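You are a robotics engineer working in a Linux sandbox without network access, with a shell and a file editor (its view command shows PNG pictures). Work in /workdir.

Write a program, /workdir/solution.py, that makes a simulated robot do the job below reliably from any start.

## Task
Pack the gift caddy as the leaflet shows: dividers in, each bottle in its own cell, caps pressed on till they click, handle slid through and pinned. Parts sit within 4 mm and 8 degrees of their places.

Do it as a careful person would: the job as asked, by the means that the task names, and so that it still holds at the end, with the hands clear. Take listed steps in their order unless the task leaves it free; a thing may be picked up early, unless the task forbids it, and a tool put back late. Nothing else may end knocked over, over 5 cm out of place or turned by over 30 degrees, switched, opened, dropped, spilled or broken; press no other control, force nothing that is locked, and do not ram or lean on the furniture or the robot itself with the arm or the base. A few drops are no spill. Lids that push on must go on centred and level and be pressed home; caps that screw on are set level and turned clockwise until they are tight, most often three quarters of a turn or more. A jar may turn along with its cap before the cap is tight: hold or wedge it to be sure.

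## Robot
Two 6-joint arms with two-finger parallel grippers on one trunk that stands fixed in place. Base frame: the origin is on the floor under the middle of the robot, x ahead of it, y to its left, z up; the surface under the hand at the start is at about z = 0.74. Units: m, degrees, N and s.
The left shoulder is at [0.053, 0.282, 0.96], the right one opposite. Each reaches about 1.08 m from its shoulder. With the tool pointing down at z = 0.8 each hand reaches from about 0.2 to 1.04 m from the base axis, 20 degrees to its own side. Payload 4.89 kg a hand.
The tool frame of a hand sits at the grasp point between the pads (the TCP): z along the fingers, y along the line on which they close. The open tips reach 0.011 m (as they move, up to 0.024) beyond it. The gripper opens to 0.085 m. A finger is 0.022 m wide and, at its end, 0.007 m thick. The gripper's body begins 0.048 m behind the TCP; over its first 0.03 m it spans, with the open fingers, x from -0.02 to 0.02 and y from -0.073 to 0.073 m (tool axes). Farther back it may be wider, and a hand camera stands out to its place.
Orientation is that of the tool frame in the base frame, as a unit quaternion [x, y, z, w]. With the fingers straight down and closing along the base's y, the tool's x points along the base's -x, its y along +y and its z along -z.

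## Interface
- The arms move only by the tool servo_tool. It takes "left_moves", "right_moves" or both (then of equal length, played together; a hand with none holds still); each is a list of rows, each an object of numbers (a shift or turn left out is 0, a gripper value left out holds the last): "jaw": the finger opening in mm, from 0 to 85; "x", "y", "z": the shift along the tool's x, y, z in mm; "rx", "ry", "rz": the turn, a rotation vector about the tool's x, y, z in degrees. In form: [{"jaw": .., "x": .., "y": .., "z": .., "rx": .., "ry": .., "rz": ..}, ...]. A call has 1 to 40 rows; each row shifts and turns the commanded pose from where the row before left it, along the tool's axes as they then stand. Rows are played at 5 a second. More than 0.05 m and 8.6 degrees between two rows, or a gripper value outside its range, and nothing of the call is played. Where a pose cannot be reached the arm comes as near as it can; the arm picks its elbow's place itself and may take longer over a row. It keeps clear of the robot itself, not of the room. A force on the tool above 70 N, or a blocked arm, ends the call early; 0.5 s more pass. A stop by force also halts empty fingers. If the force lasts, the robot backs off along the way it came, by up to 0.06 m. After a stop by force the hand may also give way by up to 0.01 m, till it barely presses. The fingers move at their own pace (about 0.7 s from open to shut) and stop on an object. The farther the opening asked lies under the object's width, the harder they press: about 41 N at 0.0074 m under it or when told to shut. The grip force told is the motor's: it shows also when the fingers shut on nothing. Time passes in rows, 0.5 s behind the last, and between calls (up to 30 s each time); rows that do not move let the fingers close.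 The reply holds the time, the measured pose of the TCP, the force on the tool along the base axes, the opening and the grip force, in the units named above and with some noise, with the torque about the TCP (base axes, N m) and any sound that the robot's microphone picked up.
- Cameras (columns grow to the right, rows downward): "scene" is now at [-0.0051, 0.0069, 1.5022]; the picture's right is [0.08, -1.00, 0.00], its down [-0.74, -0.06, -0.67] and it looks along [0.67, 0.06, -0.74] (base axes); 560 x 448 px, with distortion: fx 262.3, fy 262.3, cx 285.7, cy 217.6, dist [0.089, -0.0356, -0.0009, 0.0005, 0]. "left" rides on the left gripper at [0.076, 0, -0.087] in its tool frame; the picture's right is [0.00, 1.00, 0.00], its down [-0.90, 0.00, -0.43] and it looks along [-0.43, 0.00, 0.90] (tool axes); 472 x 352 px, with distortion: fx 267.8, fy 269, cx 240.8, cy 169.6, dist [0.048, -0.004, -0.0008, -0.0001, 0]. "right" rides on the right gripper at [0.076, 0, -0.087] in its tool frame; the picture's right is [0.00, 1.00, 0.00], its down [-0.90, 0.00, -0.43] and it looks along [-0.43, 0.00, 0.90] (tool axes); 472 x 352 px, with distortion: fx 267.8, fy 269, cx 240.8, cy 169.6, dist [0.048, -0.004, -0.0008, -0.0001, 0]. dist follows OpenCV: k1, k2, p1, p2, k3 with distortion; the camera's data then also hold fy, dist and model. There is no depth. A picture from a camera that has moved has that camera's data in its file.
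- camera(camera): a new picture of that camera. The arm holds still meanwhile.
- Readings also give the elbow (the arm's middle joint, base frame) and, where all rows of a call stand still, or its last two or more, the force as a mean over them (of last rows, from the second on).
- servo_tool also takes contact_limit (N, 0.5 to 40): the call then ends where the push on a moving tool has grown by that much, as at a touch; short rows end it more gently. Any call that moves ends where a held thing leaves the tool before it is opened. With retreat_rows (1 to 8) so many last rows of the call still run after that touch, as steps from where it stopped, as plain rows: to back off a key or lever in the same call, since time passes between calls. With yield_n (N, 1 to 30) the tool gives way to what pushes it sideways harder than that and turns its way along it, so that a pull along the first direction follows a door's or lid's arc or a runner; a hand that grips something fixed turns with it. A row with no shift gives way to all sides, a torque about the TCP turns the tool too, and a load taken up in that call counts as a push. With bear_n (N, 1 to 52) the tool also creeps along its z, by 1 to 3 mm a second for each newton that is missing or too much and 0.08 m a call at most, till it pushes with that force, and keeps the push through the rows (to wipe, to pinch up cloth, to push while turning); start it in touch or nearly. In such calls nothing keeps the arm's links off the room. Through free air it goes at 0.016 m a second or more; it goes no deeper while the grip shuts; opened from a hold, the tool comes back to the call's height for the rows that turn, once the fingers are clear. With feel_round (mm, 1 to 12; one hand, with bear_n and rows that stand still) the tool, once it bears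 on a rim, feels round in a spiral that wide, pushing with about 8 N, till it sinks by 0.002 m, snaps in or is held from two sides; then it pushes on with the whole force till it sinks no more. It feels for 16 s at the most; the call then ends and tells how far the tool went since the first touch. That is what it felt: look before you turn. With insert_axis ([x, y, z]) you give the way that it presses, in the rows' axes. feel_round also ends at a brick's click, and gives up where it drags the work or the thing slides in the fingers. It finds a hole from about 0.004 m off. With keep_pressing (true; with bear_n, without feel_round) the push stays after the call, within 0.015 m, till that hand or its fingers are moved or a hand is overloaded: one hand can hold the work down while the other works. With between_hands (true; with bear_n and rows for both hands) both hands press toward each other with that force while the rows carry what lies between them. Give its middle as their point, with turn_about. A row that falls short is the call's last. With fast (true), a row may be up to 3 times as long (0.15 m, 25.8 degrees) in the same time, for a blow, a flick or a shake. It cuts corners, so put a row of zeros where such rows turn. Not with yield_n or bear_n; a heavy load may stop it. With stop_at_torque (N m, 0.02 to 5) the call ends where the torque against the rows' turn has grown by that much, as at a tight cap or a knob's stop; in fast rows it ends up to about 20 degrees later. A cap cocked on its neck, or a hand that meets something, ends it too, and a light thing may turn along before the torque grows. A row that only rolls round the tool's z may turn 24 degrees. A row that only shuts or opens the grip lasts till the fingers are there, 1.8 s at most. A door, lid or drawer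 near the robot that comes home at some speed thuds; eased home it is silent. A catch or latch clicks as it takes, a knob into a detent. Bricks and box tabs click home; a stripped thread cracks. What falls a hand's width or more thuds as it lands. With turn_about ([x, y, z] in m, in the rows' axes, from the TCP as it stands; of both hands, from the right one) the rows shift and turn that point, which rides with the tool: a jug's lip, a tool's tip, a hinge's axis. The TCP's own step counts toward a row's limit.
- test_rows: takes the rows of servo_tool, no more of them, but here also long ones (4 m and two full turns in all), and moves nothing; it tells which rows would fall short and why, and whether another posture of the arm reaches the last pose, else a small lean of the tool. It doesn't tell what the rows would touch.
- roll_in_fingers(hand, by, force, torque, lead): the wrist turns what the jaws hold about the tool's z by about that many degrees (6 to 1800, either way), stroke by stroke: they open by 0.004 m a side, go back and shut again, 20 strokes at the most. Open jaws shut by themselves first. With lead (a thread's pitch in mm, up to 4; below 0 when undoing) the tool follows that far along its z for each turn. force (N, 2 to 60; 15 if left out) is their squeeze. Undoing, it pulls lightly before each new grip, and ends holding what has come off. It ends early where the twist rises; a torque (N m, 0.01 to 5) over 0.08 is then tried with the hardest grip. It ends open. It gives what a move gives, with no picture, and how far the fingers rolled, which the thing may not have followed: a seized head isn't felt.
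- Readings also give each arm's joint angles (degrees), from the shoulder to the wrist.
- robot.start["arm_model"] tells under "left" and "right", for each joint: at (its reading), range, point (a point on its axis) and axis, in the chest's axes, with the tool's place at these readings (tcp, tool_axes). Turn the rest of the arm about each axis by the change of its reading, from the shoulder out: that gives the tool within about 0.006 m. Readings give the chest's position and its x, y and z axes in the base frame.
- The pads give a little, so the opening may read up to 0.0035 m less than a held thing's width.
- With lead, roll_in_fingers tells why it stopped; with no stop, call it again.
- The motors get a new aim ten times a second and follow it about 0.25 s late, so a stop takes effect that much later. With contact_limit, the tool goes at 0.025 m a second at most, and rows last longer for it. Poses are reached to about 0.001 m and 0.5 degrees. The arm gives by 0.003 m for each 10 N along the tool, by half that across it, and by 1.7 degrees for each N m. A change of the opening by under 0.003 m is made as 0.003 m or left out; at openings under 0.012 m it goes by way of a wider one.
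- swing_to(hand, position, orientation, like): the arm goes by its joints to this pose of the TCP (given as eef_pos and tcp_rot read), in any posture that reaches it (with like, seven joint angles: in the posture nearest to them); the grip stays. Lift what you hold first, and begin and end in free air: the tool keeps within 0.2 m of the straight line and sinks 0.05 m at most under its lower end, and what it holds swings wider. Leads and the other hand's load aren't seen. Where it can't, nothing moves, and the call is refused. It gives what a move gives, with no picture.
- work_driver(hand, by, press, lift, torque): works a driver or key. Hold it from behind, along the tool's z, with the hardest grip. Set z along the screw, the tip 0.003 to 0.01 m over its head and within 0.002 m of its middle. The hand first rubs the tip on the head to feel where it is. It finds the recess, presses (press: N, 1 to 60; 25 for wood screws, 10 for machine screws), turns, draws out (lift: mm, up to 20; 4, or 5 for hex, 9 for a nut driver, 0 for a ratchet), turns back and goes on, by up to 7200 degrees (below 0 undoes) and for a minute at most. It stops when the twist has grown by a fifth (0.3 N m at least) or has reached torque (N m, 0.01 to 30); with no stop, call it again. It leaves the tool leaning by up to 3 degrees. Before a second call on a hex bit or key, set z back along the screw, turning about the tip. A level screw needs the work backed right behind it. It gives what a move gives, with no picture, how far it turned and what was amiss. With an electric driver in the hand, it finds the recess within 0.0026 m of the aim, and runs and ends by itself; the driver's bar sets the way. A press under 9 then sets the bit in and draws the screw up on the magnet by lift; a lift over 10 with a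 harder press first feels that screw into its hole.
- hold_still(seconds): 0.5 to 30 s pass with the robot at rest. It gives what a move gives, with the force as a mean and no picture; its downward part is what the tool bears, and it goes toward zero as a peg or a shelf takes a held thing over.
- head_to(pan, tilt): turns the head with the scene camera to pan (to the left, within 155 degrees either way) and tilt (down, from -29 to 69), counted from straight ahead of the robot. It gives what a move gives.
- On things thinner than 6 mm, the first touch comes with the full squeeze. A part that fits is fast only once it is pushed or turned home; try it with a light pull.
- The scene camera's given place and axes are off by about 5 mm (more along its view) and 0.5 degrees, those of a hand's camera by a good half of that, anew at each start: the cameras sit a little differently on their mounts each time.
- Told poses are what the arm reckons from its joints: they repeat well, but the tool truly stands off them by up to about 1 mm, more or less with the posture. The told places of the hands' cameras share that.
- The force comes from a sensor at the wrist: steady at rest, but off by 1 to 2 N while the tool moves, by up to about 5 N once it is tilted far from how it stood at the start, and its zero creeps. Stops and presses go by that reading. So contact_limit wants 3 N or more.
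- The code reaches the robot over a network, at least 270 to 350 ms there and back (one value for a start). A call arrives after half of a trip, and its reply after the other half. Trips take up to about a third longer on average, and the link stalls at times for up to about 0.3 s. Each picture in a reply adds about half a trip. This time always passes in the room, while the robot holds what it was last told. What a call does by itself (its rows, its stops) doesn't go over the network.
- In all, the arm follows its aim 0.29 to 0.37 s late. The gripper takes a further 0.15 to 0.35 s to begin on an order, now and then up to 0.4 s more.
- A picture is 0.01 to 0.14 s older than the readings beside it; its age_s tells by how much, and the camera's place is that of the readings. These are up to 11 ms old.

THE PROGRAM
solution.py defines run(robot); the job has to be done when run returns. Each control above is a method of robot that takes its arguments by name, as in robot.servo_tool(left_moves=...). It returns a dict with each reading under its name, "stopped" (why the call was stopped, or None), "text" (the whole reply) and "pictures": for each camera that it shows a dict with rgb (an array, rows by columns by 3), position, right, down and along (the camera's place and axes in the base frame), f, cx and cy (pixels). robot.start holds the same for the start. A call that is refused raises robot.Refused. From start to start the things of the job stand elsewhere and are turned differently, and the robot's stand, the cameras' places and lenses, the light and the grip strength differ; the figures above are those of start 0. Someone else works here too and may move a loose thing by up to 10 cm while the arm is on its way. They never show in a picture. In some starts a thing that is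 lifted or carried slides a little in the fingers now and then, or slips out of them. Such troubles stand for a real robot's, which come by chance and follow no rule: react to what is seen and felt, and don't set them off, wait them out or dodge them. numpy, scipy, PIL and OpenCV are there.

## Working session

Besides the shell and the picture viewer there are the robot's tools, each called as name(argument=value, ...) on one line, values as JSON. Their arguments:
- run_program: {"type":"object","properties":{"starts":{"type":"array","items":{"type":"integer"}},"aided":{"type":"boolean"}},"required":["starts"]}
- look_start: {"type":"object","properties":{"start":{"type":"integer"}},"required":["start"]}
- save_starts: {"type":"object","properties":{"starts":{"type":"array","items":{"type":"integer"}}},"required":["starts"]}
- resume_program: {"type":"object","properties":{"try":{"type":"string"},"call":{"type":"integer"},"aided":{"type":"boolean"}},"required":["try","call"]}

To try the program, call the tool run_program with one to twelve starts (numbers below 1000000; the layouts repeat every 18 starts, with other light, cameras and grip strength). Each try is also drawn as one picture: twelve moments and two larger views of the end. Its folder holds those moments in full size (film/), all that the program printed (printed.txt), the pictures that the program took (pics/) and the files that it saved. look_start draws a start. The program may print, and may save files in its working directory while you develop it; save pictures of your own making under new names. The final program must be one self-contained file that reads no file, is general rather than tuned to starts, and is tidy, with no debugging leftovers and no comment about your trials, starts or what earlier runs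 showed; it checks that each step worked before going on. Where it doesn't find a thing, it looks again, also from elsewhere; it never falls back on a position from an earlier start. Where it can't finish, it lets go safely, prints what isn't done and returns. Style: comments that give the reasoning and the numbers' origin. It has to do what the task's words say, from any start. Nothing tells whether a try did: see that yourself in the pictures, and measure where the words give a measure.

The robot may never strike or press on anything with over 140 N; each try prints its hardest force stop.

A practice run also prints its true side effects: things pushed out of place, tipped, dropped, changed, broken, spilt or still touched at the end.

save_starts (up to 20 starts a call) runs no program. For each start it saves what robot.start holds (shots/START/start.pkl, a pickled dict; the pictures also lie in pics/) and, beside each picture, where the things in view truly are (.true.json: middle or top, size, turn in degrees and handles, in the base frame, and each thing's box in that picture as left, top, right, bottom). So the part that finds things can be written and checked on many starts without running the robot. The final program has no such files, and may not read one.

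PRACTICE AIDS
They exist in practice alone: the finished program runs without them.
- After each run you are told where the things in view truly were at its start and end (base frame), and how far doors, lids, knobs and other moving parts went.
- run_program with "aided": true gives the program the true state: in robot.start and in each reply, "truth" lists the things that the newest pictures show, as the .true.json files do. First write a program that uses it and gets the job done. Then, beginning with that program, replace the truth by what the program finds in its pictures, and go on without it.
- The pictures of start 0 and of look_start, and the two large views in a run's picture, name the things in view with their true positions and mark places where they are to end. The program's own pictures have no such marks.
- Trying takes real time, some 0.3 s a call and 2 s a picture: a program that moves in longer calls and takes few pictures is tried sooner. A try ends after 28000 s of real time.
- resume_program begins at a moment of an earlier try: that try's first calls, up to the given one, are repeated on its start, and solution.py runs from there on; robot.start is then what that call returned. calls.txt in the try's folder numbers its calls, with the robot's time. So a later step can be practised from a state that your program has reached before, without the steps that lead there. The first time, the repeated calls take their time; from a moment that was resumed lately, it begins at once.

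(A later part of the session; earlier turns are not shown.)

```bash
cd /workdir && cat src/50_hands.py src/55_parts.py src/60_scene.py
```

```text
# ---------------------------------------------------------------------------
# The hands
# ---------------------------------------------------------------------------

class Arm:
    """One arm with its hand and camera."""

    STRIDE = 60.0  # mm a row through free air

    def __init__(self, robot, name):
        self.robot, self.name = robot, name
        self.side = 1.0 if name == "left" else -1.0
        self.kinematics = Kinematics(robot.start, name)
        self.load = None  # the part in the fingers
        self.hold = None  # its pose in the tool frame
        self.grip = None  # how it was taken
        self.read(robot.start)

    def read(self, reply):
        self.pose = shift(*np.multiply(reply[self.name + "_eef_pos"], 1000.0))
        self.pose[:3, :3] = Rotation.from_quat(reply[self.name + "_tcp_rot"]).as_matrix()
        self.joints = np.array(reply[self.name + "_joint angles"])[self.kinematics.used]
        self.width = reply[self.name + "_grip_width"] * 1000.0
        self.force = np.array(reply[self.name + "_wrist_force"])
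        self.text = reply["text"]
        if self.load:
            self.load.pose = self.pose @ self.hold

    def play(self, poses, jaw=None, **options):
        """Run through these poses; tells why the call was stopped, or None.

        The rows count from the measured pose, so errors do not add up.
        """
        rows = rows_through(self.pose, poses)
        if jaw is not None:
            rows[0]["jaw"] = float(np.clip(jaw, 0.0, 85.0))
        for first in range(0, len(rows), 40):
            reply = self.robot.servo_tool(**{self.name + "_moves": rows[first:first + 40]}, **options)
            self.read(reply)
            note("   stop", self.name, reply["stopped"][:75], self.force) if reply["stopped"] else 0  #dev
            if reply["stopped"]:
                return reply["stopped"]
        return None

    def move(self, *goals, jaw=None):
        """Go straight from goal to goal, where nothing should be in the way."""
        legs = [line(a, b, 40.0) for a, b in zip((self.pose,) + goals, goals)]
        self.follow(legs, jaw)

    def follow(self, legs, jaw=None):
        # A row at rest after each leg keeps the arm from cutting the corner.
        stopped = self.play([pose for leg in legs for pose in leg + leg[-1:]], jaw, fast=True)
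        if stopped:
            raise Failed(f"the {self.name} hand was stopped: {stopped}")

    def feel(self, goals, limit, step=5.0):
        """Go slowly through these goals; tells whether the push grew by `limit` on the way."""
        legs = [line(a, b, step) for a, b in zip([self.pose] + goals, goals)]
        return bool(self.play([pose for leg in legs for pose in leg], contact_limit=limit))

    def skin(self, pose, joints):
        """Points on the hand and the forearm, for the other arm to keep clear of."""
        ball = Obstacles.ARM_RADIUS * unit(np.array(box(*[(-1, 0, 1)] * 3), float))
        return np.r_[place(pose, hand_shape(self.jaw).skin[::3]),
                     (self.kinematics.spine(joints)[:, None] + ball).reshape(-1, 3)]

    def set_jaw(self, jaw):
        self.play([self.pose], jaw)

    def snap(self):
        return self.robot.camera(camera=self.name)["pictures"][self.name]

    def calibrate(self, shots):
        """Learn the camera's mount and colours from (tool pose, picture) pairs, jaws open."""
        pictures = [picture for _, picture in shots]
        self.told_mount = mean_pose([inverse(pose) @ told_pose(picture) for pose, picture in shots])
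        self.mount = find_mount(pictures, self.told_mount)
        self.gains = white_balance([View(picture, told_pose(picture)) for picture in pictures])

    def view(self, picture):
        # The picture tells the tool's attitude with more digits than the readings.
        tool = told_pose(picture) @ inverse(self.told_mount)
        return tool, View(picture, tool @ self.mount, self.gains, [(finger_shape(self.jaw), tool)])

    def look(self):
        self.pose, view = self.view(self.snap())
        if self.load:
            self.load.pose = self.pose @ self.hold
        return view

    @property
    def jaw(self):
        return min(max(round(self.width), 0), 85)


# ---------------------------------------------------------------------------
# The parts, how they are held and where the leaflet puts them
# ---------------------------------------------------------------------------

class Grip:
    """A way to hold a part that is `width` across, with `point` lying `bite` behind the fingertips."""

    def __init__(self, point, width, bite, yaw=0.0, lean=0.0):
        self.width = width
        self.pose = shift(*point) @ pointing_down(yaw, lean) @ shift(z=bite - reach_of_tips(width))


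@dataclasses.dataclass(eq=False)
class Kind:
    shape: Shape
    twins: list        # turns that leave it looking the same
    rest: np.ndarray   # how it lies on the table
    grips: list = ()   # those with which it can be packed, the best first
    spare: list = ()   # grips for only moving it about
    way: list = ()     # its offsets from the seat on the way in; the last is just short of touching
    play: float = 8.0  # how much wider the jaws open to let go
    watched: bool = False  # its own hand's camera sees it end-on, so the other must help


HALF_TURNS = [np.eye(4), turn(z=180.0)]
ALL_ROUND = [turn(z=yaw) for yaw in range(0, 360, 15)]
LEANS = (0, 8, -8, 16, -16, 25, -25, 35, -35)

# The caddy is carried by the top of a gable.
CADDY_KIND = Kind(CADDY, [np.eye(4)], np.eye(4), play=16.0, spare=[
    Grip((end * 73.0, 0, GABLE_TOP), 10, 24, yaw, lean)
    for lean in (0, 15, -15, 30) for end in (-1, 1) for yaw in (-90, 90)])
RACK_KIND = Kind(RACK, HALF_TURNS, np.eye(4))

# The hand is wider than the room between the gables.  These grips come from a search
# for the most clearance in the shapes above: the long divider is held near one end, so
# that the camera passes over the gable, and the short ones with the hand leaning out
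# over the wall, where the gables are narrow.  The long divider has only 1 mm to spare
# between the gables; turned by 20 degrees, it has 8 while it passes their tops.
LONG_KIND = Kind(LONG_DIVIDER, HALF_TURNS, shift(y=25, z=2) @ turn(x=90),
                 [Grip((43, 0, DIVIDER_HEIGHT), 4, 11, 180, 14)], play=6.0, watched=True,
                 way=[shift(z=172) @ turn(z=20), shift(z=148) @ turn(z=20), shift(z=145), shift(z=58)])
SHORT_KIND = Kind(SHORT_DIVIDER, HALF_TURNS, shift(y=25, z=2) @ turn(x=90),
                  [Grip((-23, 0, DIVIDER_HEIGHT), 4, 9, 180, 43)], play=6.0, watched=True,
                  way=[shift(z=80), shift(z=57)])
BOTTLE_KIND = Kind(BOTTLE, ALL_ROUND, np.eye(4), [Grip((0, 0, 114), 18, 11, 0, lean) for lean in LEANS],
                   way=[shift(z=110), shift(z=57)])
CAP_KIND = Kind(CAP, ALL_ROUND, np.eye(4), [Grip((0, 0, 14), 25, 6, 0, lean) for lean in LEANS],
                play=6.0, way=[shift(z=45), shift(z=24)])
# Leaning back a little, the camera sees along the handle to the caddy.
HANDLE_KIND = Kind(HANDLE, [np.eye(4), turn(x=180.0)], shift(z=8),
                   [Grip((-91, 0, 0), 32, 3, 0, lean) for lean in (-15, -25, -5)],
                   [Grip((x, 0, 0), 16, 5, yaw) for x in (-10, -50, 30) for yaw in (0, 180)],
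                   way=[shift(x=-200), shift(x=-183)], watched=True)
# Leaning 45 degrees, the hand takes the pin lying and sets it upright.
PIN_KIND = Kind(PIN, [turn(x=roll) for roll in range(0, 360, 15)], shift(z=9),
                [Grip((-19, 0, 0), 18, 1, 180, 45)], [Grip((-19, 0, 0), 18, 6, yaw) for yaw in (0, 180)],
                way=[shift(z=50), shift(z=27)], watched=True)


@dataclasses.dataclass(eq=False)
class Part:
    name: str
    kind: Kind
    base: "Part" = None      # the part that takes it
    seat: np.ndarray = None  # its place in that part's frame
    pose: np.ndarray = None  # where it was last seen
    packed: bool = False

    @property
    def body(self):
        return self.kind.shape, self.pose

    def way_in(self, seat):
        """Its poses on the way in, the seat last."""
        way = [offset @ seat for offset in self.kind.way] + [seat]
        if self.kind is BOTTLE_KIND:
            # The end cells leave 2 mm to the gables, so their bottles come in 7 mm from them.
            way[:1] = shift(x=-0.15 * seat[0, 3]) @ way[0], shift(z=-5.0) @ way[0]
        return [self.base.pose @ pose for pose in way]


# The bottles' cells as the leaflet shows them, back row first, with the colour of each
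# label as the cameras see it under neutral light.
CELLS = {"blue": (-46.0, 23.2), "green": (0.0, 23.2), "white": (46.0, 23.2),
         "purple": (-46.0, -23.2), "red": (0.0, -23.2), "yellow": (46.0, -23.2)}
LABELS = {"blue": (20, 85, 165), "green": (45, 120, 65), "white": (170, 170, 170),
          "purple": (70, 50, 110), "red": (170, 35, 30), "yellow": (170, 145, 20)}


def surface_colours(pose, points, normals, views, others):
    """The colours at these points of a thing, wherever a view faces them."""
    points, normals = place(pose, points), normals @ pose[:3, :3].T
    colours = [np.zeros((0, 3))]
    for view in views:
        facing = points[(unit(view.eye - points) * normals).sum(1) > 0.3]
        facing = facing[view.sees(facing, others)]
        if len(facing):
            colours.append(sample(view.colour, view.project(facing)))
    return np.concatenate(colours)


def label_votes(pose, views, others):
    """For each of LABELS, the share of a bottle's label that has this hue."""
    points = np.array(lathe(*[(20, z) for z in range(18, 66, 6)], sides=36))
    colours = surface_colours(pose, points, unit(points * (1, 1, 0)), views, others) + 5.0
    known = np.r_[list(LABELS.values()), [TABLE_COLOUR]] + 5.0
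    nearest = (unit(colours) @ unit(known).T).argmax(1)
    return np.bincount(nearest, minlength=len(known))[:-1] / (len(colours) + 20.0)


def label_in_front(pose, views, others):
    """Whether the caddy's red label is on the -y side of this pose (None: not seen)."""
    votes = []
    for side in (-1.0, 1.0):
        points = np.array(box(range(-42, 43, 4), (side * 50.5,), range(15, 47, 4)))
        colours = surface_colours(pose, points, np.tile((0, side, 0), (len(points), 1)), views, others)
        if len(colours) > 40:
            # Green over red is about 0.45 on the label and 0.72 on the wood.
            votes.append((np.median(colours[:, 1] / (colours[:, 0] + 1.0)) - 0.6) * side)
    return sum(votes) > 0.0 if abs(sum(votes)) > 0.06 else None


# ---------------------------------------------------------------------------
# What is known about the table
# ---------------------------------------------------------------------------

class Scene:
    """The parts in the leaflet's order, where they are, and what else is in the way."""

    def __init__(self):
        self.caddy = Part("caddy", CADDY_KIND)
        self.rack = Part("rack", RACK_KIND)
        self.dividers = [Part("long divider", LONG_KIND, self.caddy, shift(z=FLOOR))] + [
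            Part("short divider", SHORT_KIND, self.caddy, shift(x, 0, FLOOR) @ turn(z=90)) for x in (-23, 23)]
        self.bottles = [Part(name + " bottle", BOTTLE_KIND, self.caddy, shift(*cell, FLOOR))
                        for name, cell in CELLS.items()]
        self.caps = [Part("cap", CAP_KIND, bottle, shift(z=BOTTLE_HEIGHT - 18.0)) for bottle in self.bottles]
        self.handle = Part("handle", HANDLE_KIND, self.caddy, shift(-1, 0, HOLE))
        self.pin = Part("pin", PIN_KIND, self.handle, shift(PIN_HOLE, 0, 12) @ turn(y=90))
        self.parts = [self.caddy, self.rack] + self.dividers + self.bottles + self.caps + [self.handle, self.pin]
        self.backdrop = np.zeros((0, 3))
        self.top = None

    def bodies(self, *ignored):
        return [part.body for part in self.parts if part.pose is not None and part not in ignored]

    def obstacles(self, *ignored, more=()):
        return Obstacles(np.concatenate(
            [self.backdrop, *more] + [place(pose, shape.skin) for shape, pose in self.bodies(*ignored)]))

    @contextlib.contextmanager
    def supposing(self, poses):
        """For planning: let these parts stand at other poses (None: gone) for a while."""
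        before = [part.pose for part in self.parts]
        for part, pose in poses.items():
            if part is self.caddy:
                self.set_caddy(pose)
            part.pose = pose
        yield
        for part, pose in zip(self.parts, before):
            part.pose = pose

    def room_map(self, *ignored):
        """For each cell of the table, how far it is to the nearest thing or edge."""
        free = self.top.copy()
        for shape, pose in self.bodies(*ignored):
            free[Survey.footprint(shape, pose)] = False
        return ndimage.distance_transform_edt(np.pad(free, 1))[1:-1, 1:-1] * Survey.CELL

    def free_places(self, part, rest, trouble, movable=()):
        """Poses for a part to lie as `rest`, best first: little `trouble` (in mm), much room.

        Places from which `movable` parts must first be cleared come later.
        """
        own = [part] + [other for other in self.parts if other.packed and part is self.caddy]
        room, cleared = self.room_map(*own), self.room_map(*own, *movable)
        plan = np.unique(np.round(place(rest, part.kind.shape.skin)[:, :2] / 10.0), axis=0) * 10.0
        spots = np.array(box(range(460, 881, 15), range(-330, 481, 15), (0,)))[:, :2]
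        found = []
        for yaw in range(-180, 180, 15):
            cells = Survey.cells(spots[:, None] + plan @ turn(z=yaw)[:2, :2].T)
            cells = tuple(np.moveaxis(np.clip(cells, 0, np.array(Survey.SIZE) - 1), -1, 0))
            crowding = 45.0 - np.minimum(room[cells], 45.0)
            costs = 8.0 * crowding.max(1) + 30.0 * crowding.mean(1)
            found += [(cost + trouble(x, y, yaw), x, y, yaw)
                      for (x, y), cost, margin in zip(spots, costs, cleared[cells].min(1)) if margin > 18.0]
        return (on_table(*spot[1:]) @ rest for spot in sorted(found))

    def set_caddy(self, pose):
        for part in self.parts:
            if part.packed:
                part.pose = pose @ inverse(self.caddy.pose) @ part.pose
        self.caddy.pose = pose

    def spot(self, survey, shape, rest, count, slack):
        """Up to `count` places where this shape lies, carved out and then checked by its edges."""
        turns = slack[5] > 0
        fits = []
        for score, pose in survey.candidates(shape, rest, range(0, 360, 6) if turns else [0], count + 3,
                                             self.bodies()):
            views = sorted((view for view in survey.views if view.sees(pose[None, :3, 3], self.bodies())[0]),
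                           key=lambda view: np.linalg.norm(view.eye - pose[:3, 3]))[:5]
            fit = max((Fit(shape, pose @ twin, views, slack, self.bodies()) for twin in HALF_TURNS[:1 + turns]),
                      key=lambda fit: fit.share)
            note("  spot", round(score, 2), round(fit.share, 2), fit.count, fit.pose[:2, 3])  #dev
            if fit.share > 0.45:
                fits.append((score + fit.share, fit.pose))
        poses = []
        for _, pose in sorted(fits, key=lambda fit: -fit[0]):
            if all(apart((shape, other), (shape, pose)) > 0.0 for other in poses):
                poses.append(pose)
        return poses[:count]

    def identify(self, survey):
        """Give a pose to every part that has none and that the survey shows."""
        if self.caddy.pose is None:
            for pose in self.spot(survey, CADDY, np.eye(4), 1, (8, 8, 0, 0, 0, 6)):
                front = label_in_front(pose, survey.views, self.bodies())
                if front is not None:
                    self.caddy.pose = pose if front else pose @ turn(z=180.0)
        if self.rack.pose is None:
            for pose in self.spot(survey, RACK, np.eye(4), 1, (10, 10, 0, 0, 0, 6)):
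                self.read_rack(pose, survey.views)
        missing = [bottle for bottle in self.bottles if bottle.pose is None]
        if missing:
            poses = self.spot(survey, BOTTLE, np.eye(4), len(missing), (8, 8, 0, 0, 0, 0))
            wanted = [self.bottles.index(bottle) for bottle in missing]
            votes = np.array([label_votes(pose, survey.views, self.bodies() + [
                (BOTTLE, other) for other in poses if other is not pose]) for pose in poses]).reshape(-1, 6)
            note(votes)  #dev
            for row, column in zip(*linear_sum_assignment(-votes[:, wanted])):
                if votes[row, wanted[column]] > 0.15:
                    missing[column].pose = poses[row]
        for parts, slack in (([self.handle], (12, 6, 0, 0, 0, 4)), (self.caps, (6, 6, 0, 0, 0, 0)),
                             ([self.pin], (10, 6, 0, 0, 0, 12))):
            missing = [part for part in parts if part.pose is None]
            if missing:
                kind = missing[0].kind
                for part, pose in zip(missing, self.spot(survey, kind.shape, kind.rest, len(missing), slack)):
                    part.pose = pose

    def read_rack(self, pose, views):
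        """The dividers stand in the rack 35 mm apart and 6 mm up, the long one outermost."""
        views = sorted(views, key=lambda view: np.linalg.norm(view.eye - pose[:3, 3]))[:6]
        self.rack.pose = max((pose @ twin for twin in HALF_TURNS), key=lambda rack: Fit(
            LONG_DIVIDER, rack @ shift(0, 35, 6), views, (2, 2, 0, 0, 0, 1), [(RACK, rack)]).share)
        for divider, y in zip(self.dividers, (35, 0, -35)):
            divider.pose = self.rack.pose @ shift(0, y, 6)


class Obstacles:
    """Points on the things that a hand, its load and its arm must keep clear of."""

    FAR = 40.0          # larger gaps are not told apart
    ARM_RADIUS = 60.0

    def __init__(self, points):
        self.points = points

    def gap(self, shape, pose):
        local = place(inverse(pose), self.points)
        low, high = shape.corners.min(0) - self.FAR, shape.corners.max(0) + self.FAR
        return shape.distance(local[((local > low) & (local < high)).all(1)]).min(initial=self.FAR)

    def arm_gap(self, kinematics, joints):
        spine = kinematics.spine(joints)
        reach = self.ARM_RADIUS + self.FAR
        near = self.points[((self.points > spine.min(0) - reach) & (self.points < spine.max(0) + reach)).all(1)]
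        return min(cdist(spine, near).min(initial=reach), spine[:, 2].min() - TABLE) - self.ARM_RADIUS
```

```bash
cd /workdir && cat src/70_job.py dev/harness.py dev/build.py dev/fits.py
```

```text
# ---------------------------------------------------------------------------
# Getting about
# ---------------------------------------------------------------------------

class Workshop:
    """Both arms over the scene: looking round, and moving without touching anything."""

    # Poses of the left hand (x, y, z, yaw, lean) from which, with their mirror images
    # for the right one, each spot of the table is seen from several sides.
    OUTLOOKS = ((600, 330, 1100, 0, 20), (600, 330, 1100, 90, 0), (740, 330, 1090, 90, 25),
                (830, 330, 1090, 130, 25), (780, 300, 1090, 0, -5), (700, 330, 1090, -90, 20),
                (620, 300, 1080, -70, -20))
    MIDDLE = 75.0  # y of the middle of the laid table

    def __init__(self, robot):
        self.robot = robot
        self.arms = [Arm(robot, "left"), Arm(robot, "right")]
        self.scene = Scene()

    def move_both(self, goals, jaw=None):
        rows = {}
        for arm, goal in zip(self.arms, goals):
            rows[arm.name + "_moves"] = rows_through(arm.pose, line(arm.pose, goal, arm.STRIDE))
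            if jaw is not None:
                rows[arm.name + "_moves"][0]["jaw"] = jaw
        count = max(map(len, rows.values())) + 1
        reply = self.robot.servo_tool(fast=True, **{
            name: moves + [{}] * (count - len(moves)) for name, moves in rows.items()})
        for arm in self.arms:
            arm.read(reply)

    def survey(self):
        """Look the table over with both hand cameras, from above everything on it."""
        shots = [[(arm.pose, self.robot.start["pictures"][arm.name])] for arm in self.arms]
        for x, y, z, yaw, lean in self.OUTLOOKS:
            self.move_both([shift(x, self.MIDDLE + arm.side * (y - self.MIDDLE), z)
                            @ pointing_down(arm.side * yaw, lean) for arm in self.arms])
            for arm, taken in zip(self.arms, shots):
                taken.append((arm.pose, arm.snap()))
        self.move_both([self.parking(arm) for arm in self.arms])
        views = []
        for arm, taken in zip(self.arms, shots):
            arm.calibrate(taken)
            views += [arm.view(picture)[1] for _, picture in taken]
        survey = Survey(views)
        self.scene.identify(survey)
        self.scene.backdrop = survey.backdrop(self.scene.bodies())
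        self.scene.top = survey.top(self.scene.bodies())

    @staticmethod
    def parking(arm):
        return shift(450, arm.side * 490, 1080) @ pointing_down()

    def other(self, arm):
        return self.arms[1 - self.arms.index(arm)]

    def park(self, arm):
        if gap(arm.pose, self.parking(arm))[0] > 20.0:
            self.travel(arm, self.parking(arm))

    def comfort(self, arm, poses, jaw, obstacles):
        """The least room, in mm, that the hand and the arm have at these poses.

        A degree of a joint's remaining range counts as one mm.
        """
        least = obstacles.FAR
        for pose in poses:
            least = min(least, obstacles.gap(hand_shape(jaw), pose))
            if least < 0.0:
                return least
            joints = arm.kinematics.posture(pose)
            least = min(least, arm.kinematics.margin(joints))
            if least < 0.0:
                return least
            least = min(least, obstacles.arm_gap(arm.kinematics, joints))
        return least

    def travel(self, arm, goal, jaw=None):
        """Go up, across and down to `goal`, by the lowest way that is free."""
        other = self.other(arm)
        obstacles = self.scene.obstacles(arm.load, more=[other.skin(other.pose, other.joints)])
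        bodies = [(hand_shape(max(arm.jaw, round(jaw or 0))), np.eye(4))]
        if arm.load:
            bodies.append((arm.load.kind.shape, arm.hold))

        def room(pose):
            return min(obstacles.gap(shape, pose @ local) for shape, local in bodies)

        def via(pose, height):
            """Above `pose`, and nearer to the shoulder if that is out of reach."""
            lowest = min(place(pose @ local, shape.corners)[:, 2].min() for shape, local in bodies)
            pose = raised(pose, max(TABLE + height - lowest, 0.0))
            for _ in range(8):
                joints = arm.kinematics.posture(pose)
                if joints is not None and joints[2] > 15.0:
                    break
                pose = shift(*(25.0 * unit(arm.kinematics.points[0] - pose[:3, 3])[:2])) @ pose
            return pose

        def room_along(legs):
            """Least room on the way; straight up or down, that of the end will do."""
            least, joints = obstacles.FAR, arm.joints
            for leg, allowance in zip(legs, (18.0 - room(arm.pose), 0.0, 18.0 - room(goal))):
                for pose in leg:
                    joints = arm.kinematics.solve(pose, joints)
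                    if arm.kinematics.margin(joints) < -3.0:
                        return -90.0
                    least = min(least, room(pose) + max(allowance, 0.0), obstacles.arm_gap(arm.kinematics, joints))
                    if least < 0.0:
                        return least
            return least

        # Someone may have moved a bottle, so long ways pass over bottle height anyway.
        near = np.linalg.norm((goal - arm.pose)[:2, 3]) < 40.0
        best = (-90.0, None)
        for height, long_way in itertools.product((0, 140, 190, 230, 320)[not near:], (False, True)):
            stops = [arm.pose, via(arm.pose, height), via(goal, height), goal]
            ways = list(zip(stops, stops[1:], (False, long_way, False)))
            least = room_along([line(a, b, 20.0, turned) for a, b, turned in ways])
            best = max(best, (least, ways), key=lambda option: option[0])
            if least > 15.0:
                break
        note("  travel", arm.name, goal[:3, 3], "room", round(best[0]), "h", height, long_way)  #dev
        if best[0] < 4.0:
            raise Failed(f"the {arm.name} arm has no free way")
        arm.follow([line(a, b, arm.STRIDE, turned) for a, b, turned in best[1]
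                    if turned or max(gap(a, b)) > 0.01] or [[goal]], jaw)


# ---------------------------------------------------------------------------
# The job
# ---------------------------------------------------------------------------

FORCE_MOVE = False
class Packer(Workshop):

    HOVER = 60.0  # from this far above a grip the camera has the part in its middle

    # -- seeing

    def see(self, part, views, slack, frame=None):
        fit = Fit(*part.body, views, slack, self.scene.bodies(part), frame)
        show(part, fit)  #dev
        return fit

    def caddy_in(self, view):
        # Height and tilt are left a little free: they take up the arm's own errors.
        fit = self.see(self.scene.caddy, [view], (6, 6, 2, 0.4, 0.4, 4))
        if fit.share < 0.5:
            raise Failed("the caddy is not where it was")
        return fit.pose

    def views_of_caddy(self, arm, watcher=None):
        """A picture from each hand; the caddy in both ties the second to the first."""
        views = [arm.look()]
        self.scene.set_caddy(self.caddy_in(views[0]))
        if watcher:
            views.append(watcher.look())
            views[1].hands.append((hand_shape(arm.jaw), arm.pose))
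            views[1].pose = self.scene.caddy.pose @ inverse(self.caddy_in(views[1])) @ views[1].pose
        return views

    def see_load(self, arm, views):
        """Measure how the part sits in the fingers: it can shift and swing only between the pads."""
        pads = arm.pose @ shift(z=reach_of_tips(arm.jaw) - 8.0)
        fit = self.see(arm.load, views, (3, 0.3, 3, 0.3, 3, 0.3), pads)
        if fit.share < 0.4:
            raise Failed(f"the {arm.load.name} has slipped")
        arm.load.pose = fit.pose
        arm.hold = inverse(arm.pose) @ fit.pose
        note("    hold vs grip", six(arm.hold @ arm.grip.pose))  #dev

    # -- planning

    def best_seat(self, arm, part, grip, obstacles):
        """Of the ways round that a part may go in, the one with most room: (room, seat)."""
        best = (-90.0, None)
        for twin in part.kind.twins:
            poses = [pose @ grip.pose for pose in part.way_in(part.seat @ twin)[::-1]]
            if poses[0][2, 2] < -0.5:
                room = self.comfort(arm, poses, round(grip.width + part.kind.play), obstacles)
                best = max(best, (room, part.seat @ twin), key=lambda option: option[0])
        return best

    def lookout(self, arm, part, grip):
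        """A pose from which the other hand sees a part go in from the side, or None."""
        watcher, way = self.other(arm), part.way_in(part.seat)
        tools = [pose @ grip.pose for pose in (way[0], way[-2], way[-1], part.pose, raised(part.pose, 200.0))]
        obstacles = self.scene.obstacles(more=[
            arm.skin(tool, joints) for tool in tools if (joints := arm.kinematics.posture(tool)) is not None])
        edges = place(way[-2], part.kind.shape.edges[:, 0])
        edges = edges[:: len(edges) // 60]
        target = (edges.mean(0) + place(self.scene.caddy.pose, (0, 0, 110))) / 2.0
        screens = self.scene.bodies(part) + [(hand_shape(round(grip.width)), tools[1])]
        options = []
        for yaw, dip, distance in itertools.product(range(0, 360, 15), (25, 40), (280, 340)):
            # The camera looks 25 degrees across its own tool.
            pose = pointing_down(yaw, dip - 65.0)
            camera = pose @ watcher.mount
            eye = target - distance * camera[:3, 2]
            pose[:3, 3] = eye - camera[:3, 3]
            across = abs(unit(edges.mean(0) - eye) @ tools[1][:3, 1])
            if across > 0.4 and self.comfort(watcher, [pose], 85, obstacles) > 25.0:
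                hidden = np.any([shape.hides(place(inverse(at), eye), place(inverse(at), edges), 1.0)
                                 for shape, at in screens], axis=0)
                options.append((across * (1.0 - hidden.mean()) / distance, pose))
        note("lookout", len(options), options and round(280 * max(o[0] for o in options), 2))  #dev
        return max(options, key=lambda option: option[0])[1] if options else None

    def best_pick(self, arm, part, pose, grip, obstacles):
        """Of the sides from which a part at `pose` can be taken, the roomiest: (room, its pose)."""
        best, jaw = (-90.0, None), round(grip.width + 16.0)
        for twin in part.kind.twins:
            tool = pose @ twin @ grip.pose
            level = abs(tool[2, 1]) < 0.14
            if level and tool[2, 2] < -0.5 and place(tool, hand_shape(jaw).corners)[:, 2].min() > TABLE:
                room = self.comfort(arm, [tool, raised(tool, self.HOVER)], jaw, obstacles)
                # Of equally roomy ones, that with the camera toward the robot turns the wrist least.
                best = max(best, (min(room, 20.0) - tool[0, 0], pose @ twin), key=lambda option: option[0])
        return best

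    def nearest_arms(self, pose):
        return sorted(self.arms, key=lambda arm: -arm.side * (pose[1, 3] - self.MIDDLE))

    def plan(self, part, pose):
        """(arm, grip, pose, seat) with which a part at `pose` can be taken and packed, or None."""
        obstacles = self.scene.obstacles(part)
        most, best = 2.0, None
        for arm, grip in itertools.product(self.nearest_arms(pose), part.kind.grips):
            taking, turned = self.best_pick(arm, part, pose, grip, obstacles)
            if taking > most:
                seating, seat = self.best_seat(arm, part, grip, obstacles)
                if min(taking, seating) > most:
                    most, best = min(taking, seating), (arm, grip, turned, seat)
                if most > 7.0:
                    break
        note("plan", part.name, round(most, 1), best and best[0].name)  #dev
        return best

    def serves(self, station, moved):
        """Whether the rest of the job can be done with the caddy there and these parts moved."""
        scene = self.scene
        # Both arms bring bottles, so both must reach all cells with some range to spare.
        for arm, x in itertools.product(self.arms, (-GABLE_IN, GABLE_IN)):
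            over = station @ shift(x, 0, 260.0) @ turn(z=-heading(station)) @ pointing_down()
            if arm.kinematics.margin(arm.kinematics.posture(over)) < 10.0:
                return False
        with scene.supposing({scene.caddy: station, **moved}):
            obstacles = scene.obstacles()
            scene.handle.pose = station @ scene.handle.seat
            return all(self.best_seat(self.arms[0], part, part.kind.grips[0], obstacles)[0] > 3.0
                       for part in scene.dividers[::-1] + [scene.handle, scene.pin] if not part.packed)

    def carriers(self, part):
        """A function that tells how a part can be carried to a goal: (arm, grip, from, to) or None."""
        obstacles = self.scene.obstacles(part)
        picks = [(arm, grip) + self.best_pick(arm, part, part.pose, grip, obstacles)
                 for grip in (*part.kind.spare, *part.kind.grips) for arm in self.nearest_arms(part.pose)]
        picks = sorted((pick for pick in picks if pick[2] > 3.0), key=lambda pick: -min(pick[2], 12.0))
        if not picks:
            raise Failed(f"no hand can take the {part.name} where it is")

        def carrier(goal):
            for arm, grip, _, pose in picks:
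                room, turned = self.best_pick(arm, part, goal, grip, self.scene.obstacles(part))
                if room > 6.0:
                    return arm, grip, pose, turned
            return None

        return carrier

    # -- handling

    def grasp(self, arm, part, grip):
        """Look at a part from close above, then take it."""
        self.travel(arm, raised(part.pose @ grip.pose, self.HOVER), jaw=grip.width + 16.0)
        round_part = part.kind.twins is ALL_ROUND
        fit = self.see(part, [arm.look()], (8, 8, 0, 0, 0, 0 if round_part else 8), on_table(
            *part.pose[:2, 3], heading(part.pose)))
        if fit.share < 0.5:
            raise Failed(f"the {part.name} is not where it was")
        part.pose = fit.pose
        tool = part.pose @ grip.pose
        arm.move(raised(tool, 30.0))
        arm.move(tool)
        arm.set_jaw(grip.width - 6.0)
        note("  grasp", six(inverse(tool) @ arm.pose), "w", round(arm.width, 1), arm.force)  #dev
        if not grip.width - 4.0 < arm.width < grip.width + 2.0:
            raise Failed(f"the fingers missed the {part.name}")
        # The pads centre the part between them; along them it stays as it stood.
        miss = (inverse(tool) @ arm.pose)[:3, 3]
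        arm.load, arm.hold, arm.grip = part, shift(-miss[0], 0.0, -miss[2]) @ inverse(grip.pose), grip

    def release(self, arm):
        part, arm.load = arm.load, None
        arm.set_jaw(arm.grip.width + part.kind.play)

    def put_down(self, arm, pose):
        part = arm.load
        arm.move(raised(arm.pose, 20.0))
        self.see_load(arm, [arm.look()])
        self.travel(arm, raised(pose, 20.0) @ inverse(arm.hold))
        self.see_load(arm, [arm.look()])
        arm.move(raised(pose, 6.0) @ inverse(arm.hold))
        arm.feel([raised(pose, -2.0) @ inverse(arm.hold)], 4.0, 2.0)
        note("  down", six(inverse(pose) @ part.pose), arm.force)  #dev
        self.release(arm)
        part.pose = pose
        arm.move(raised(arm.pose, self.HOVER))

    def relocate(self, part, good, places=None):
        """Carry a part to the nearest place that is `good` and that a hand can manage."""
        carrier = self.carriers(part)
        x0, y0 = part.pose[:2, 3]
        places = places or self.scene.free_places(
            part, part.kind.rest, lambda x, y, yaw: math.hypot(x - x0, y - y0))
        for goal in itertools.islice(places, 3000):
            way = good(goal) and carrier(goal)
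            if way:
                arm, grip, part.pose, goal = way
                note("relocate", part.name, goal[:2, 3], round(heading(goal)), arm.name)  #dev
                self.park(self.other(arm))
                self.grasp(arm, part, grip)
                self.put_down(arm, goal)
                return arm
        raise Failed(f"the {part.name} cannot be brought to a better place")

    def choose_station(self):
        """A good place for the caddy, and the parts that stand in its way there."""
        scene = self.scene
        carrier = self.carriers(scene.caddy)
        movable = [part for part in scene.bottles + scene.caps + [scene.pin]
                   if part.pose is not None and not part.packed]
        # Handiest is the middle of the table, with the label toward the robot.
        for station in scene.free_places(scene.caddy, np.eye(4), lambda x, y, yaw: (
                math.hypot(x - 660, y - self.MIDDLE) + 0.5 * abs(wrap(yaw + 90))), movable):
            in_the_way = {part: None for part in movable if apart((CADDY, station), part.body) < 18.0}
            if self.serves(station, in_the_way):
                with scene.supposing(in_the_way):
                    if carrier(station):
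                        return station, in_the_way
        raise Failed("there is no room to work round the caddy")

    def settle_caddy(self):
        scene = self.scene
        if self.serves(scene.caddy.pose, {}) and not FORCE_MOVE:
            return
        station, in_the_way = self.choose_station()
        for part in list(in_the_way):
            self.relocate(part, lambda pose: apart((CADDY, station), (part.kind.shape, pose)) > 40.0
                          and self.serves(station, {**in_the_way, part: pose}))
            del in_the_way[part]
        self.views_of_caddy(self.relocate(scene.caddy, lambda pose: True, [station]))

    def align(self, arm, watcher):
        part = arm.load
        views = self.views_of_caddy(arm, watcher)
        if part.base is not self.scene.caddy:
            part.base.pose = self.see(part.base, views, (2, 2, 0.5, 0, 0, 0)).pose
        self.see_load(arm, views)
        note("  off", six(inverse(part.base.pose @ part.seat) @ part.pose))  #dev

    def insert(self, arm, part, watcher):
        def tools():
            return [pose @ inverse(arm.hold) for pose in part.way_in(part.seat)]

        arm.move(raised(arm.pose, 30.0))
        self.travel(arm, tools()[0])
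        self.align(arm, watcher)
        arm.feel(tools()[1:-1], 8.0)
        self.align(arm, watcher)
        gate, seat = tools()[-2:]
        inward = unit((seat - gate)[:3, 3])
        length = gap(gate, seat)[0]

        def along(distance):
            return shift(*(inward * distance)) @ gate

        poses = line(arm.pose, along(3.0), 3.0) + line(along(3.0), along(min(16.0, length - 6.0)), 2.0) \
            + line(along(min(16.0, length - 6.0)), along(length - 5.0), 5.0) + line(along(length - 5.0), along(length + 2.0), 2.0)
        arm.play(poses, contact_limit=8.0)
        note("  end", six(inverse(part.base.pose @ part.seat) @ part.pose), arm.force)  #dev
        if part.kind is CAP_KIND:
            for _ in range(8):
                arm.play(line(arm.pose, raised(arm.pose, -4.0), 1.0), contact_limit=20.0)
                note("  press", six(inverse(part.base.pose @ part.seat) @ part.pose), arm.force)  #dev
                if arm.force[2] > 45.0 or "click" in arm.text:
                    break
        self.release(arm)
        part.packed, part.pose = True, part.base.pose @ part.seat
        arm.move(shift(*(-inward * 4.0)) @ raised(arm.pose, 60.0))
        self.see(part, self.views_of_caddy(arm, watcher), (2, 2, 4, 0, 0, 0))

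    def pack(self, part):
        plan = self.plan(part, part.pose)
        if plan is None:
            self.relocate(part, lambda pose: self.plan(part, pose))
            plan = self.plan(part, part.pose)
        arm, grip, part.pose, part.seat = plan
        lookout = self.lookout(arm, part, grip) if part.kind.watched else None
        if lookout is None:
            self.park(self.other(arm))
        else:
            if self.comfort(self.other(arm), [lookout], 85, Obstacles(arm.skin(arm.pose, arm.joints))) < 30.0:
                self.park(arm)
            self.travel(self.other(arm), lookout, jaw=85.0)
        self.grasp(arm, part, grip)
        self.insert(arm, part, None if lookout is None else self.other(arm))

    def steps(self):
        scene = self.scene
        return [self.survey, self.settle_caddy] + [
            functools.partial(self.pack, part) for part in scene.parts[2:]]


def run(robot):
    packer = Packer(robot)
    for number, step in enumerate(packer.steps()):
        checkpoint(packer, number)  #dev
        step()


# ======================= development harness =======================
import pickle, time, os, re, io, base64, traceback
from PIL import Image, ImageDraw
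np.set_printoptions(suppress=True, linewidth=200, precision=1)
DEV = dict(calls=0, t=0.0, fits=0, truth=None, log=[])
def six(T): return np.r_[T[:3, 3], rotvec(T)]
def note(*a):
    if 'file' not in DEV: DEV['file'] = open('log.txt', 'w')
    print(f"[{DEV['calls']} {DEV['t']:.0f}s]", *a, flush=True, file=DEV['file'])
def checkpoint(packer, number):
    note('=== step', number)
    robots = [packer.robot] + [a.robot for a in packer.arms]
    packer.robot = packer.arms[0].robot = packer.arms[1].robot = None
    try: pickle.dump(dump(packer), open(f"state{number:02d}_call{DEV['calls']}.pkl", 'wb'))
    finally: packer.robot, packer.arms[0].robot, packer.arms[1].robot = robots
def dump(packer):
    S = packer.scene
    return dict(arms=[{k: v for k, v in vars(a).items() if k in ('told_mount', 'mount', 'gains')} for a in packer.arms],
                parts=[dict(pose=p.pose, seat=p.seat, packed=p.packed, base=p.base and S.parts.index(p.base)) for p in S.parts], backdrop=S.backdrop, top=S.top)
def restore(packer, d):
    S = packer.scene
    for a, v in zip(packer.arms, d['arms']): vars(a).update(v)
    for p, v in zip(S.parts, d['parts']): vars(p).update(v); p.base = None if v['base'] is None else S.parts[v['base']]
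    S.backdrop, S.top = d['backdrop'], d['top']
def sounds(text): return [l for l in text.split('\n') if not re.match(r'(t:|stopped in|(left|right)[_ ](eef|tcp|wrist|grip|joint|elbow|mean)|chest|head|truth)', l)]
def draw_fit(f, k=0, size=(330, 270), pad=18):
    o = f.outlines[k]; hits = f.hits[sum(len(q.points) for q in f.outlines[:k]):][:len(o.points)] if f.count else np.zeros(len(o.points), bool)
    uv = o.view.project(place(f.pose, o.points)); h, w = o.view.rgb.shape[:2]
    x0, y0 = np.maximum(uv.min(0) - pad, 0).astype(int); x1, y1 = np.minimum(uv.max(0) + pad, (w, h)).astype(int)
    s = min(size[0] / (x1 - x0), size[1] / (y1 - y0))
    im = Image.fromarray(o.view.rgb[y0:y1, x0:x1]).resize((int((x1 - x0) * s), int((y1 - y0) * s)), Image.BICUBIC); d = ImageDraw.Draw(im)
    for (u, v), k in zip((uv - (x0, y0) + .5) * s, hits): d.rectangle([u - .5, v - .5, u + .5, v + .5], fill=(0, 255, 0) if k else (255, 0, 0))
    d.text((2, 2), f"#{DEV['fits']} {f.share:.2f}", fill=(255, 255, 0))
    return im
def show(part, fit):
    DEV['fits'] += 1
    note(f"    fit{DEV['fits']} {part.name} {fit.share:.2f}/{fit.count} moved", six(inverse(part.pose) @ fit.pose), 'spread', fit.spread)
    try:
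        os.makedirs('fits', exist_ok=True); ims = [draw_fit(fit, k) for k in range(len(fit.outlines))]
        W = Image.new('RGB', (sum(i.width for i in ims), max(i.height for i in ims)))
        for k, i in enumerate(ims): W.paste(i, (sum(j.width for j in ims[:k]), 0))
        W.save(f"fits/{DEV['fits']:03d}.png")
    except Exception as e: pass
class Spy:
    def __init__(self, robot): self.robot, self.start, self.Refused = robot, robot.start, robot.Refused; DEV['log'].append(('start', {}, robot.start))
    def __getattr__(self, name):
        def call(**kw):
            DEV['calls'] += 1
            r = getattr(self.robot, name)(**kw); DEV['t'] = r.get('t', DEV['t']); DEV['truth'] = r.get('truth', DEV['truth'])
            DEV['log'].append((name, kw, r))
            s = sounds(r.get('text', '')) if name != 'camera' else []
            if s: note('   said', s)
            return r
        return call
_run = run
def run(robot):
    try: _run(Spy(robot))
    except Exception as e: note(traceback.format_exc()); print('EXC', repr(e)[:200], 'call', DEV['calls'])
    finally:
        if not DEV.get('replay'): pickle.dump(DEV['log'], open('log.pkl', 'wb'))
import glob,sys,re
src=''.join(open(f).read() for f in sorted(glob.glob('/workdir/src/*.py')))
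if 'final' in sys.argv: src=''.join(l for l in src.splitlines(True) if not l.rstrip().endswith('#dev'))
else: src+=open('/workdir/dev/harness.py').read()+''.join(open(f).read() for f in sys.argv[1:])
open('/workdir/solution.py','w').write(src); compile(src,'solution.py','exec'); print(len(src.splitlines()),'lines')
import sys; from PIL import Image
d=sys.argv[1]; cols=int(sys.argv[2]); ims=[]
for a in sys.argv[3:]:
    if a[0]=='p':
        import glob; ims.append(Image.open(glob.glob(f'/workdir/runs/{d}/pics/{int(a[1:]):03d}_*.png')[0]).convert('RGB'))
    elif a[0]=='F':
        import glob; ims.append(Image.open(sorted(glob.glob(f'/workdir/runs/{d}/film/*'))[int(a[1:])]).convert('RGB'))
    else: ims.append(Image.open(f'/workdir/runs/{d}/fits/{int(a):03d}.png'))
rows=[ims[i:i+cols] for i in range(0,len(ims),cols)]
W=Image.new('RGB',(max(sum(i.width+3 for i in r) for r in rows),sum(max(i.height for i in r)+3 for r in rows))); y=0
for r in rows:
    x=0
    for i in r: W.paste(i,(x,y)); x+=i.width+3
    y+=max(i.height for i in r)+3
W.save('/workdir/pics/a.png')
```

```bash
cd /workdir && python3 dev/build.py && nproc && free -g
```

```text
1565 lines
2
               total        used        free      shared  buff/cache   available
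Mem:               3           0           3           0           0           3
Swap:              0           0           0
```

run_program(starts=[0,7,11])

```text
start 0: the program ran to its end; ended at 129 s after 55 calls; force stops 0; side effects: none; picture: runs/008_start0/film.png
truly, at the start (base frame, m): gift caddy middle [0.805, 0.104, 0.825], turned 179.0 degrees; long divider middle [0.625, 0.433, 0.771], turned -91.0 degrees; short divider middle [0.59, 0.433, 0.771], turned -91.0 degrees; short divider middle [0.555, 0.434, 0.771], turned -91.0 degrees; purple soy miniature middle [0.541, -0.069, 0.802], turned 170.0 degrees; red chilli oil miniature middle [0.619, -0.166, 0.802], turned -137.0 degrees; yellow sesame oil miniature middle [0.731, 0.012, 0.802], turned 165.0 degrees; blue vinegar miniature middle [0.628, -0.237, 0.802], turned -30.0 degrees; green pepper oil miniature middle [0.804, 0.227, 0.802], turned -35.0 degrees; white rice wine miniature middle [0.821, -0.098, 0.802], turned -56.0 degrees; caddy handle middle [0.76, 0.488, 0.748], turned 148.0 degrees; handle pin middle [0.776, 0.348, 0.749], turned -5.0 degrees; gift cap middle [0.729, -0.101, 0.75], turned 22.0 degrees; gift cap middle [0.622, 0.162, 0.75], turned -115.0 degrees; gift cap middle [0.6, 0.071, 0.75], turned -154.0 degrees; gift cap middle [0.651, -0.002, 0.75], turned -7.0 degrees
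truly, at the end (base frame, m): gift caddy middle [0.535, 0.195, 0.825], turned -90.0 degrees; long divider middle [0.536, 0.195, 0.773], turned -90.0 degrees; short divider middle [0.59, 0.433, 0.771], turned -91.0 degrees; short divider middle [0.555, 0.434, 0.771], turned -91.0 degrees; purple soy miniature middle [0.541, -0.069, 0.802], turned 170.0 degrees; red chilli oil miniature middle [0.619, -0.166, 0.802], turned -137.0 degrees; yellow sesame oil miniature middle [0.731, 0.012, 0.802], turned 165.0 degrees; blue vinegar miniature middle [0.628, -0.237, 0.802], turned -30.0 degrees; green pepper oil miniature middle [0.804, 0.227, 0.802], turned -35.0 degrees; white rice wine miniature middle [0.821, -0.098, 0.802], turned -56.0 degrees; caddy handle middle [0.76, 0.488, 0.748], turned 148.0 degrees; handle pin middle [0.776, 0.348, 0.749], turned -5.0 degrees; gift cap middle [0.729, -0.101, 0.75], turned 22.0 degrees; gift cap middle [0.622, 0.162, 0.75], turned -115.0 degrees; gift cap middle [0.6, 0.071, 0.75], turned -154.0 degrees; gift cap middle [0.651, -0.002, 0.75], turned -7.0 degrees
EXC Failed('the right arm has no free way') call 55

start 7: the program ran to its end; ended at 203 s after 90 calls; force stops 0; side effects: none; picture: runs/008_start7/film.png
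truly, at the start (base frame, m): gift caddy middle [0.881, -0.169, 0.825], turned -11.0 degrees; long divider middle [0.657, 0.335, 0.771], turned -109.0 degrees; short divider middle [0.624, 0.347, 0.771], turned -109.0 degrees; short divider middle [0.591, 0.358, 0.771], turned -109.0 degrees; purple soy miniature middle [0.896, 0.053, 0.802], turned 22.0 degrees; red chilli oil miniature middle [0.825, -0.328, 0.802], turned 110.0 degrees; yellow sesame oil miniature middle [0.605, 0.106, 0.802], turned 171.0 degrees; blue vinegar miniature middle [0.555, -0.16, 0.802], turned 119.0 degrees; green pepper oil miniature middle [0.89, -0.058, 0.802], turned -150.0 degrees; white rice wine miniature middle [0.732, -0.225, 0.802], turned -63.0 degrees; caddy handle middle [0.788, 0.438, 0.748], turned -108.0 degrees; handle pin middle [0.903, 0.452, 0.749], turned 1.0 degrees; gift cap middle [0.603, 0.004, 0.75], turned 158.0 degrees; gift cap middle [0.763, 0.021, 0.75], turned 88.0 degrees; gift cap middle [0.62, 0.177, 0.75], turned -178.0 degrees; gift cap middle [0.716, 0.037, 0.75], turned 129.0 degrees
truly, at the end (base frame, m): gift caddy middle [0.701, -0.059, 0.825], turned -15.0 degrees; long divider middle [0.701, -0.06, 0.773], turned -15.0 degrees; short divider middle [0.679, -0.054, 0.773], turned 75.0 degrees; short divider middle [0.724, -0.065, 0.773], turned -105.0 degrees; purple soy miniature middle [0.896, 0.053, 0.802], turned 22.0 degrees; red chilli oil miniature middle [0.825, -0.328, 0.802], turned 110.0 degrees; yellow sesame oil miniature middle [0.605, 0.106, 0.802], turned 171.0 degrees; blue vinegar miniature middle [0.555, -0.16, 0.802], turned 119.0 degrees; green pepper oil miniature middle [0.89, -0.058, 0.802], turned -150.0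 degrees; white rice wine miniature middle [0.732, -0.225, 0.802], turned -63.0 degrees; caddy handle middle [0.788, 0.438, 0.748], turned -108.0 degrees; handle pin middle [0.903, 0.452, 0.749], turned 1.0 degrees; gift cap middle [0.603, 0.004, 0.75], turned 158.0 degrees; gift cap middle [0.763, 0.021, 0.75], turned 88.0 degrees; gift cap middle [0.62, 0.177, 0.75], turned -178.0 degrees; gift cap middle [0.716, 0.037, 0.75], turned 129.0 degrees
EXC Failed('the blue bottle is not where it was') call 90

start 11: the program ran to its end; ended at 131 s after 56 calls; force stops 0; side effects: none; picture: runs/008_start11/film.png
truly, at the start (base frame, m): gift caddy middle [0.83, 0.193, 0.825], turned -91.0 degrees; long divider middle [0.668, 0.309, 0.771], turned -124.0 degrees; short divider middle [0.639, 0.328, 0.771], turned -124.0 degrees; short divider middle [0.61, 0.348, 0.771], turned -124.0 degrees; purple soy miniature middle [0.641, -0.064, 0.802], turned 164.0 degrees; red chilli oil miniature middle [0.722, -0.219, 0.802], turned 135.0 degrees; yellow sesame oil miniature middle [0.71, 0.169, 0.802], turned 22.0 degrees; blue vinegar miniature middle [0.911, -0.174, 0.802], turned -172.0 degrees; green pepper oil miniature middle [0.638, 0.113, 0.802], turned 170.0 degrees; white rice wine miniature middle [0.712, -0.142, 0.802], turned 174.0 degrees; caddy handle middle [0.852, 0.471, 0.748], turned 84.0 degrees; handle pin middle [0.697, 0.012, 0.749], turned -58.0 degrees; gift cap middle [0.534, -0.074, 0.75], turned 3.0 degrees; gift cap middle [0.505, 0.087, 0.75], turned -68.0 degrees; gift cap middle [0.828, -0.211, 0.75], turned -51.0 degrees; gift cap middle [0.636, -0.208, 0.75], turned 52.0 degrees
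truly, at the end (base frame, m): gift caddy middle [0.552, -0.21, 0.825], turned -91.0 degrees; long divider middle [0.552, -0.21, 0.773], turned 89.0 degrees; purple soy miniature middle [0.641, -0.064, 0.802], turned 164.0 degrees; red chilli oil miniature middle [0.722, -0.219, 0.802], turned 135.0 degrees; yellow sesame oil miniature middle [0.71, 0.169, 0.802], turned 22.0 degrees; blue vinegar miniature middle [0.911, -0.174, 0.802], turned -172.0 degrees; green pepper oil miniature middle [0.638, 0.113, 0.802], turned 170.0 degrees; white rice wine miniature middle [0.712, -0.142, 0.802], turned 174.0 degrees; handle pin middle [0.697, 0.012, 0.749], turned -58.0 degrees; gift cap middle [0.534, -0.074, 0.75], turned 3.0 degrees; gift cap middle [0.505, 0.087, 0.75], turned -68.0 degrees; gift cap middle [0.636, -0.208, 0.75], turned 52.0 degrees; gift cap middle [0.796, 0.061, 0.75], turned 126.0 degrees; gift cap middle [0.657, -0.146, 0.75], turned -109.0 degrees
EXC Failed('the right arm has no free way') call 56
```

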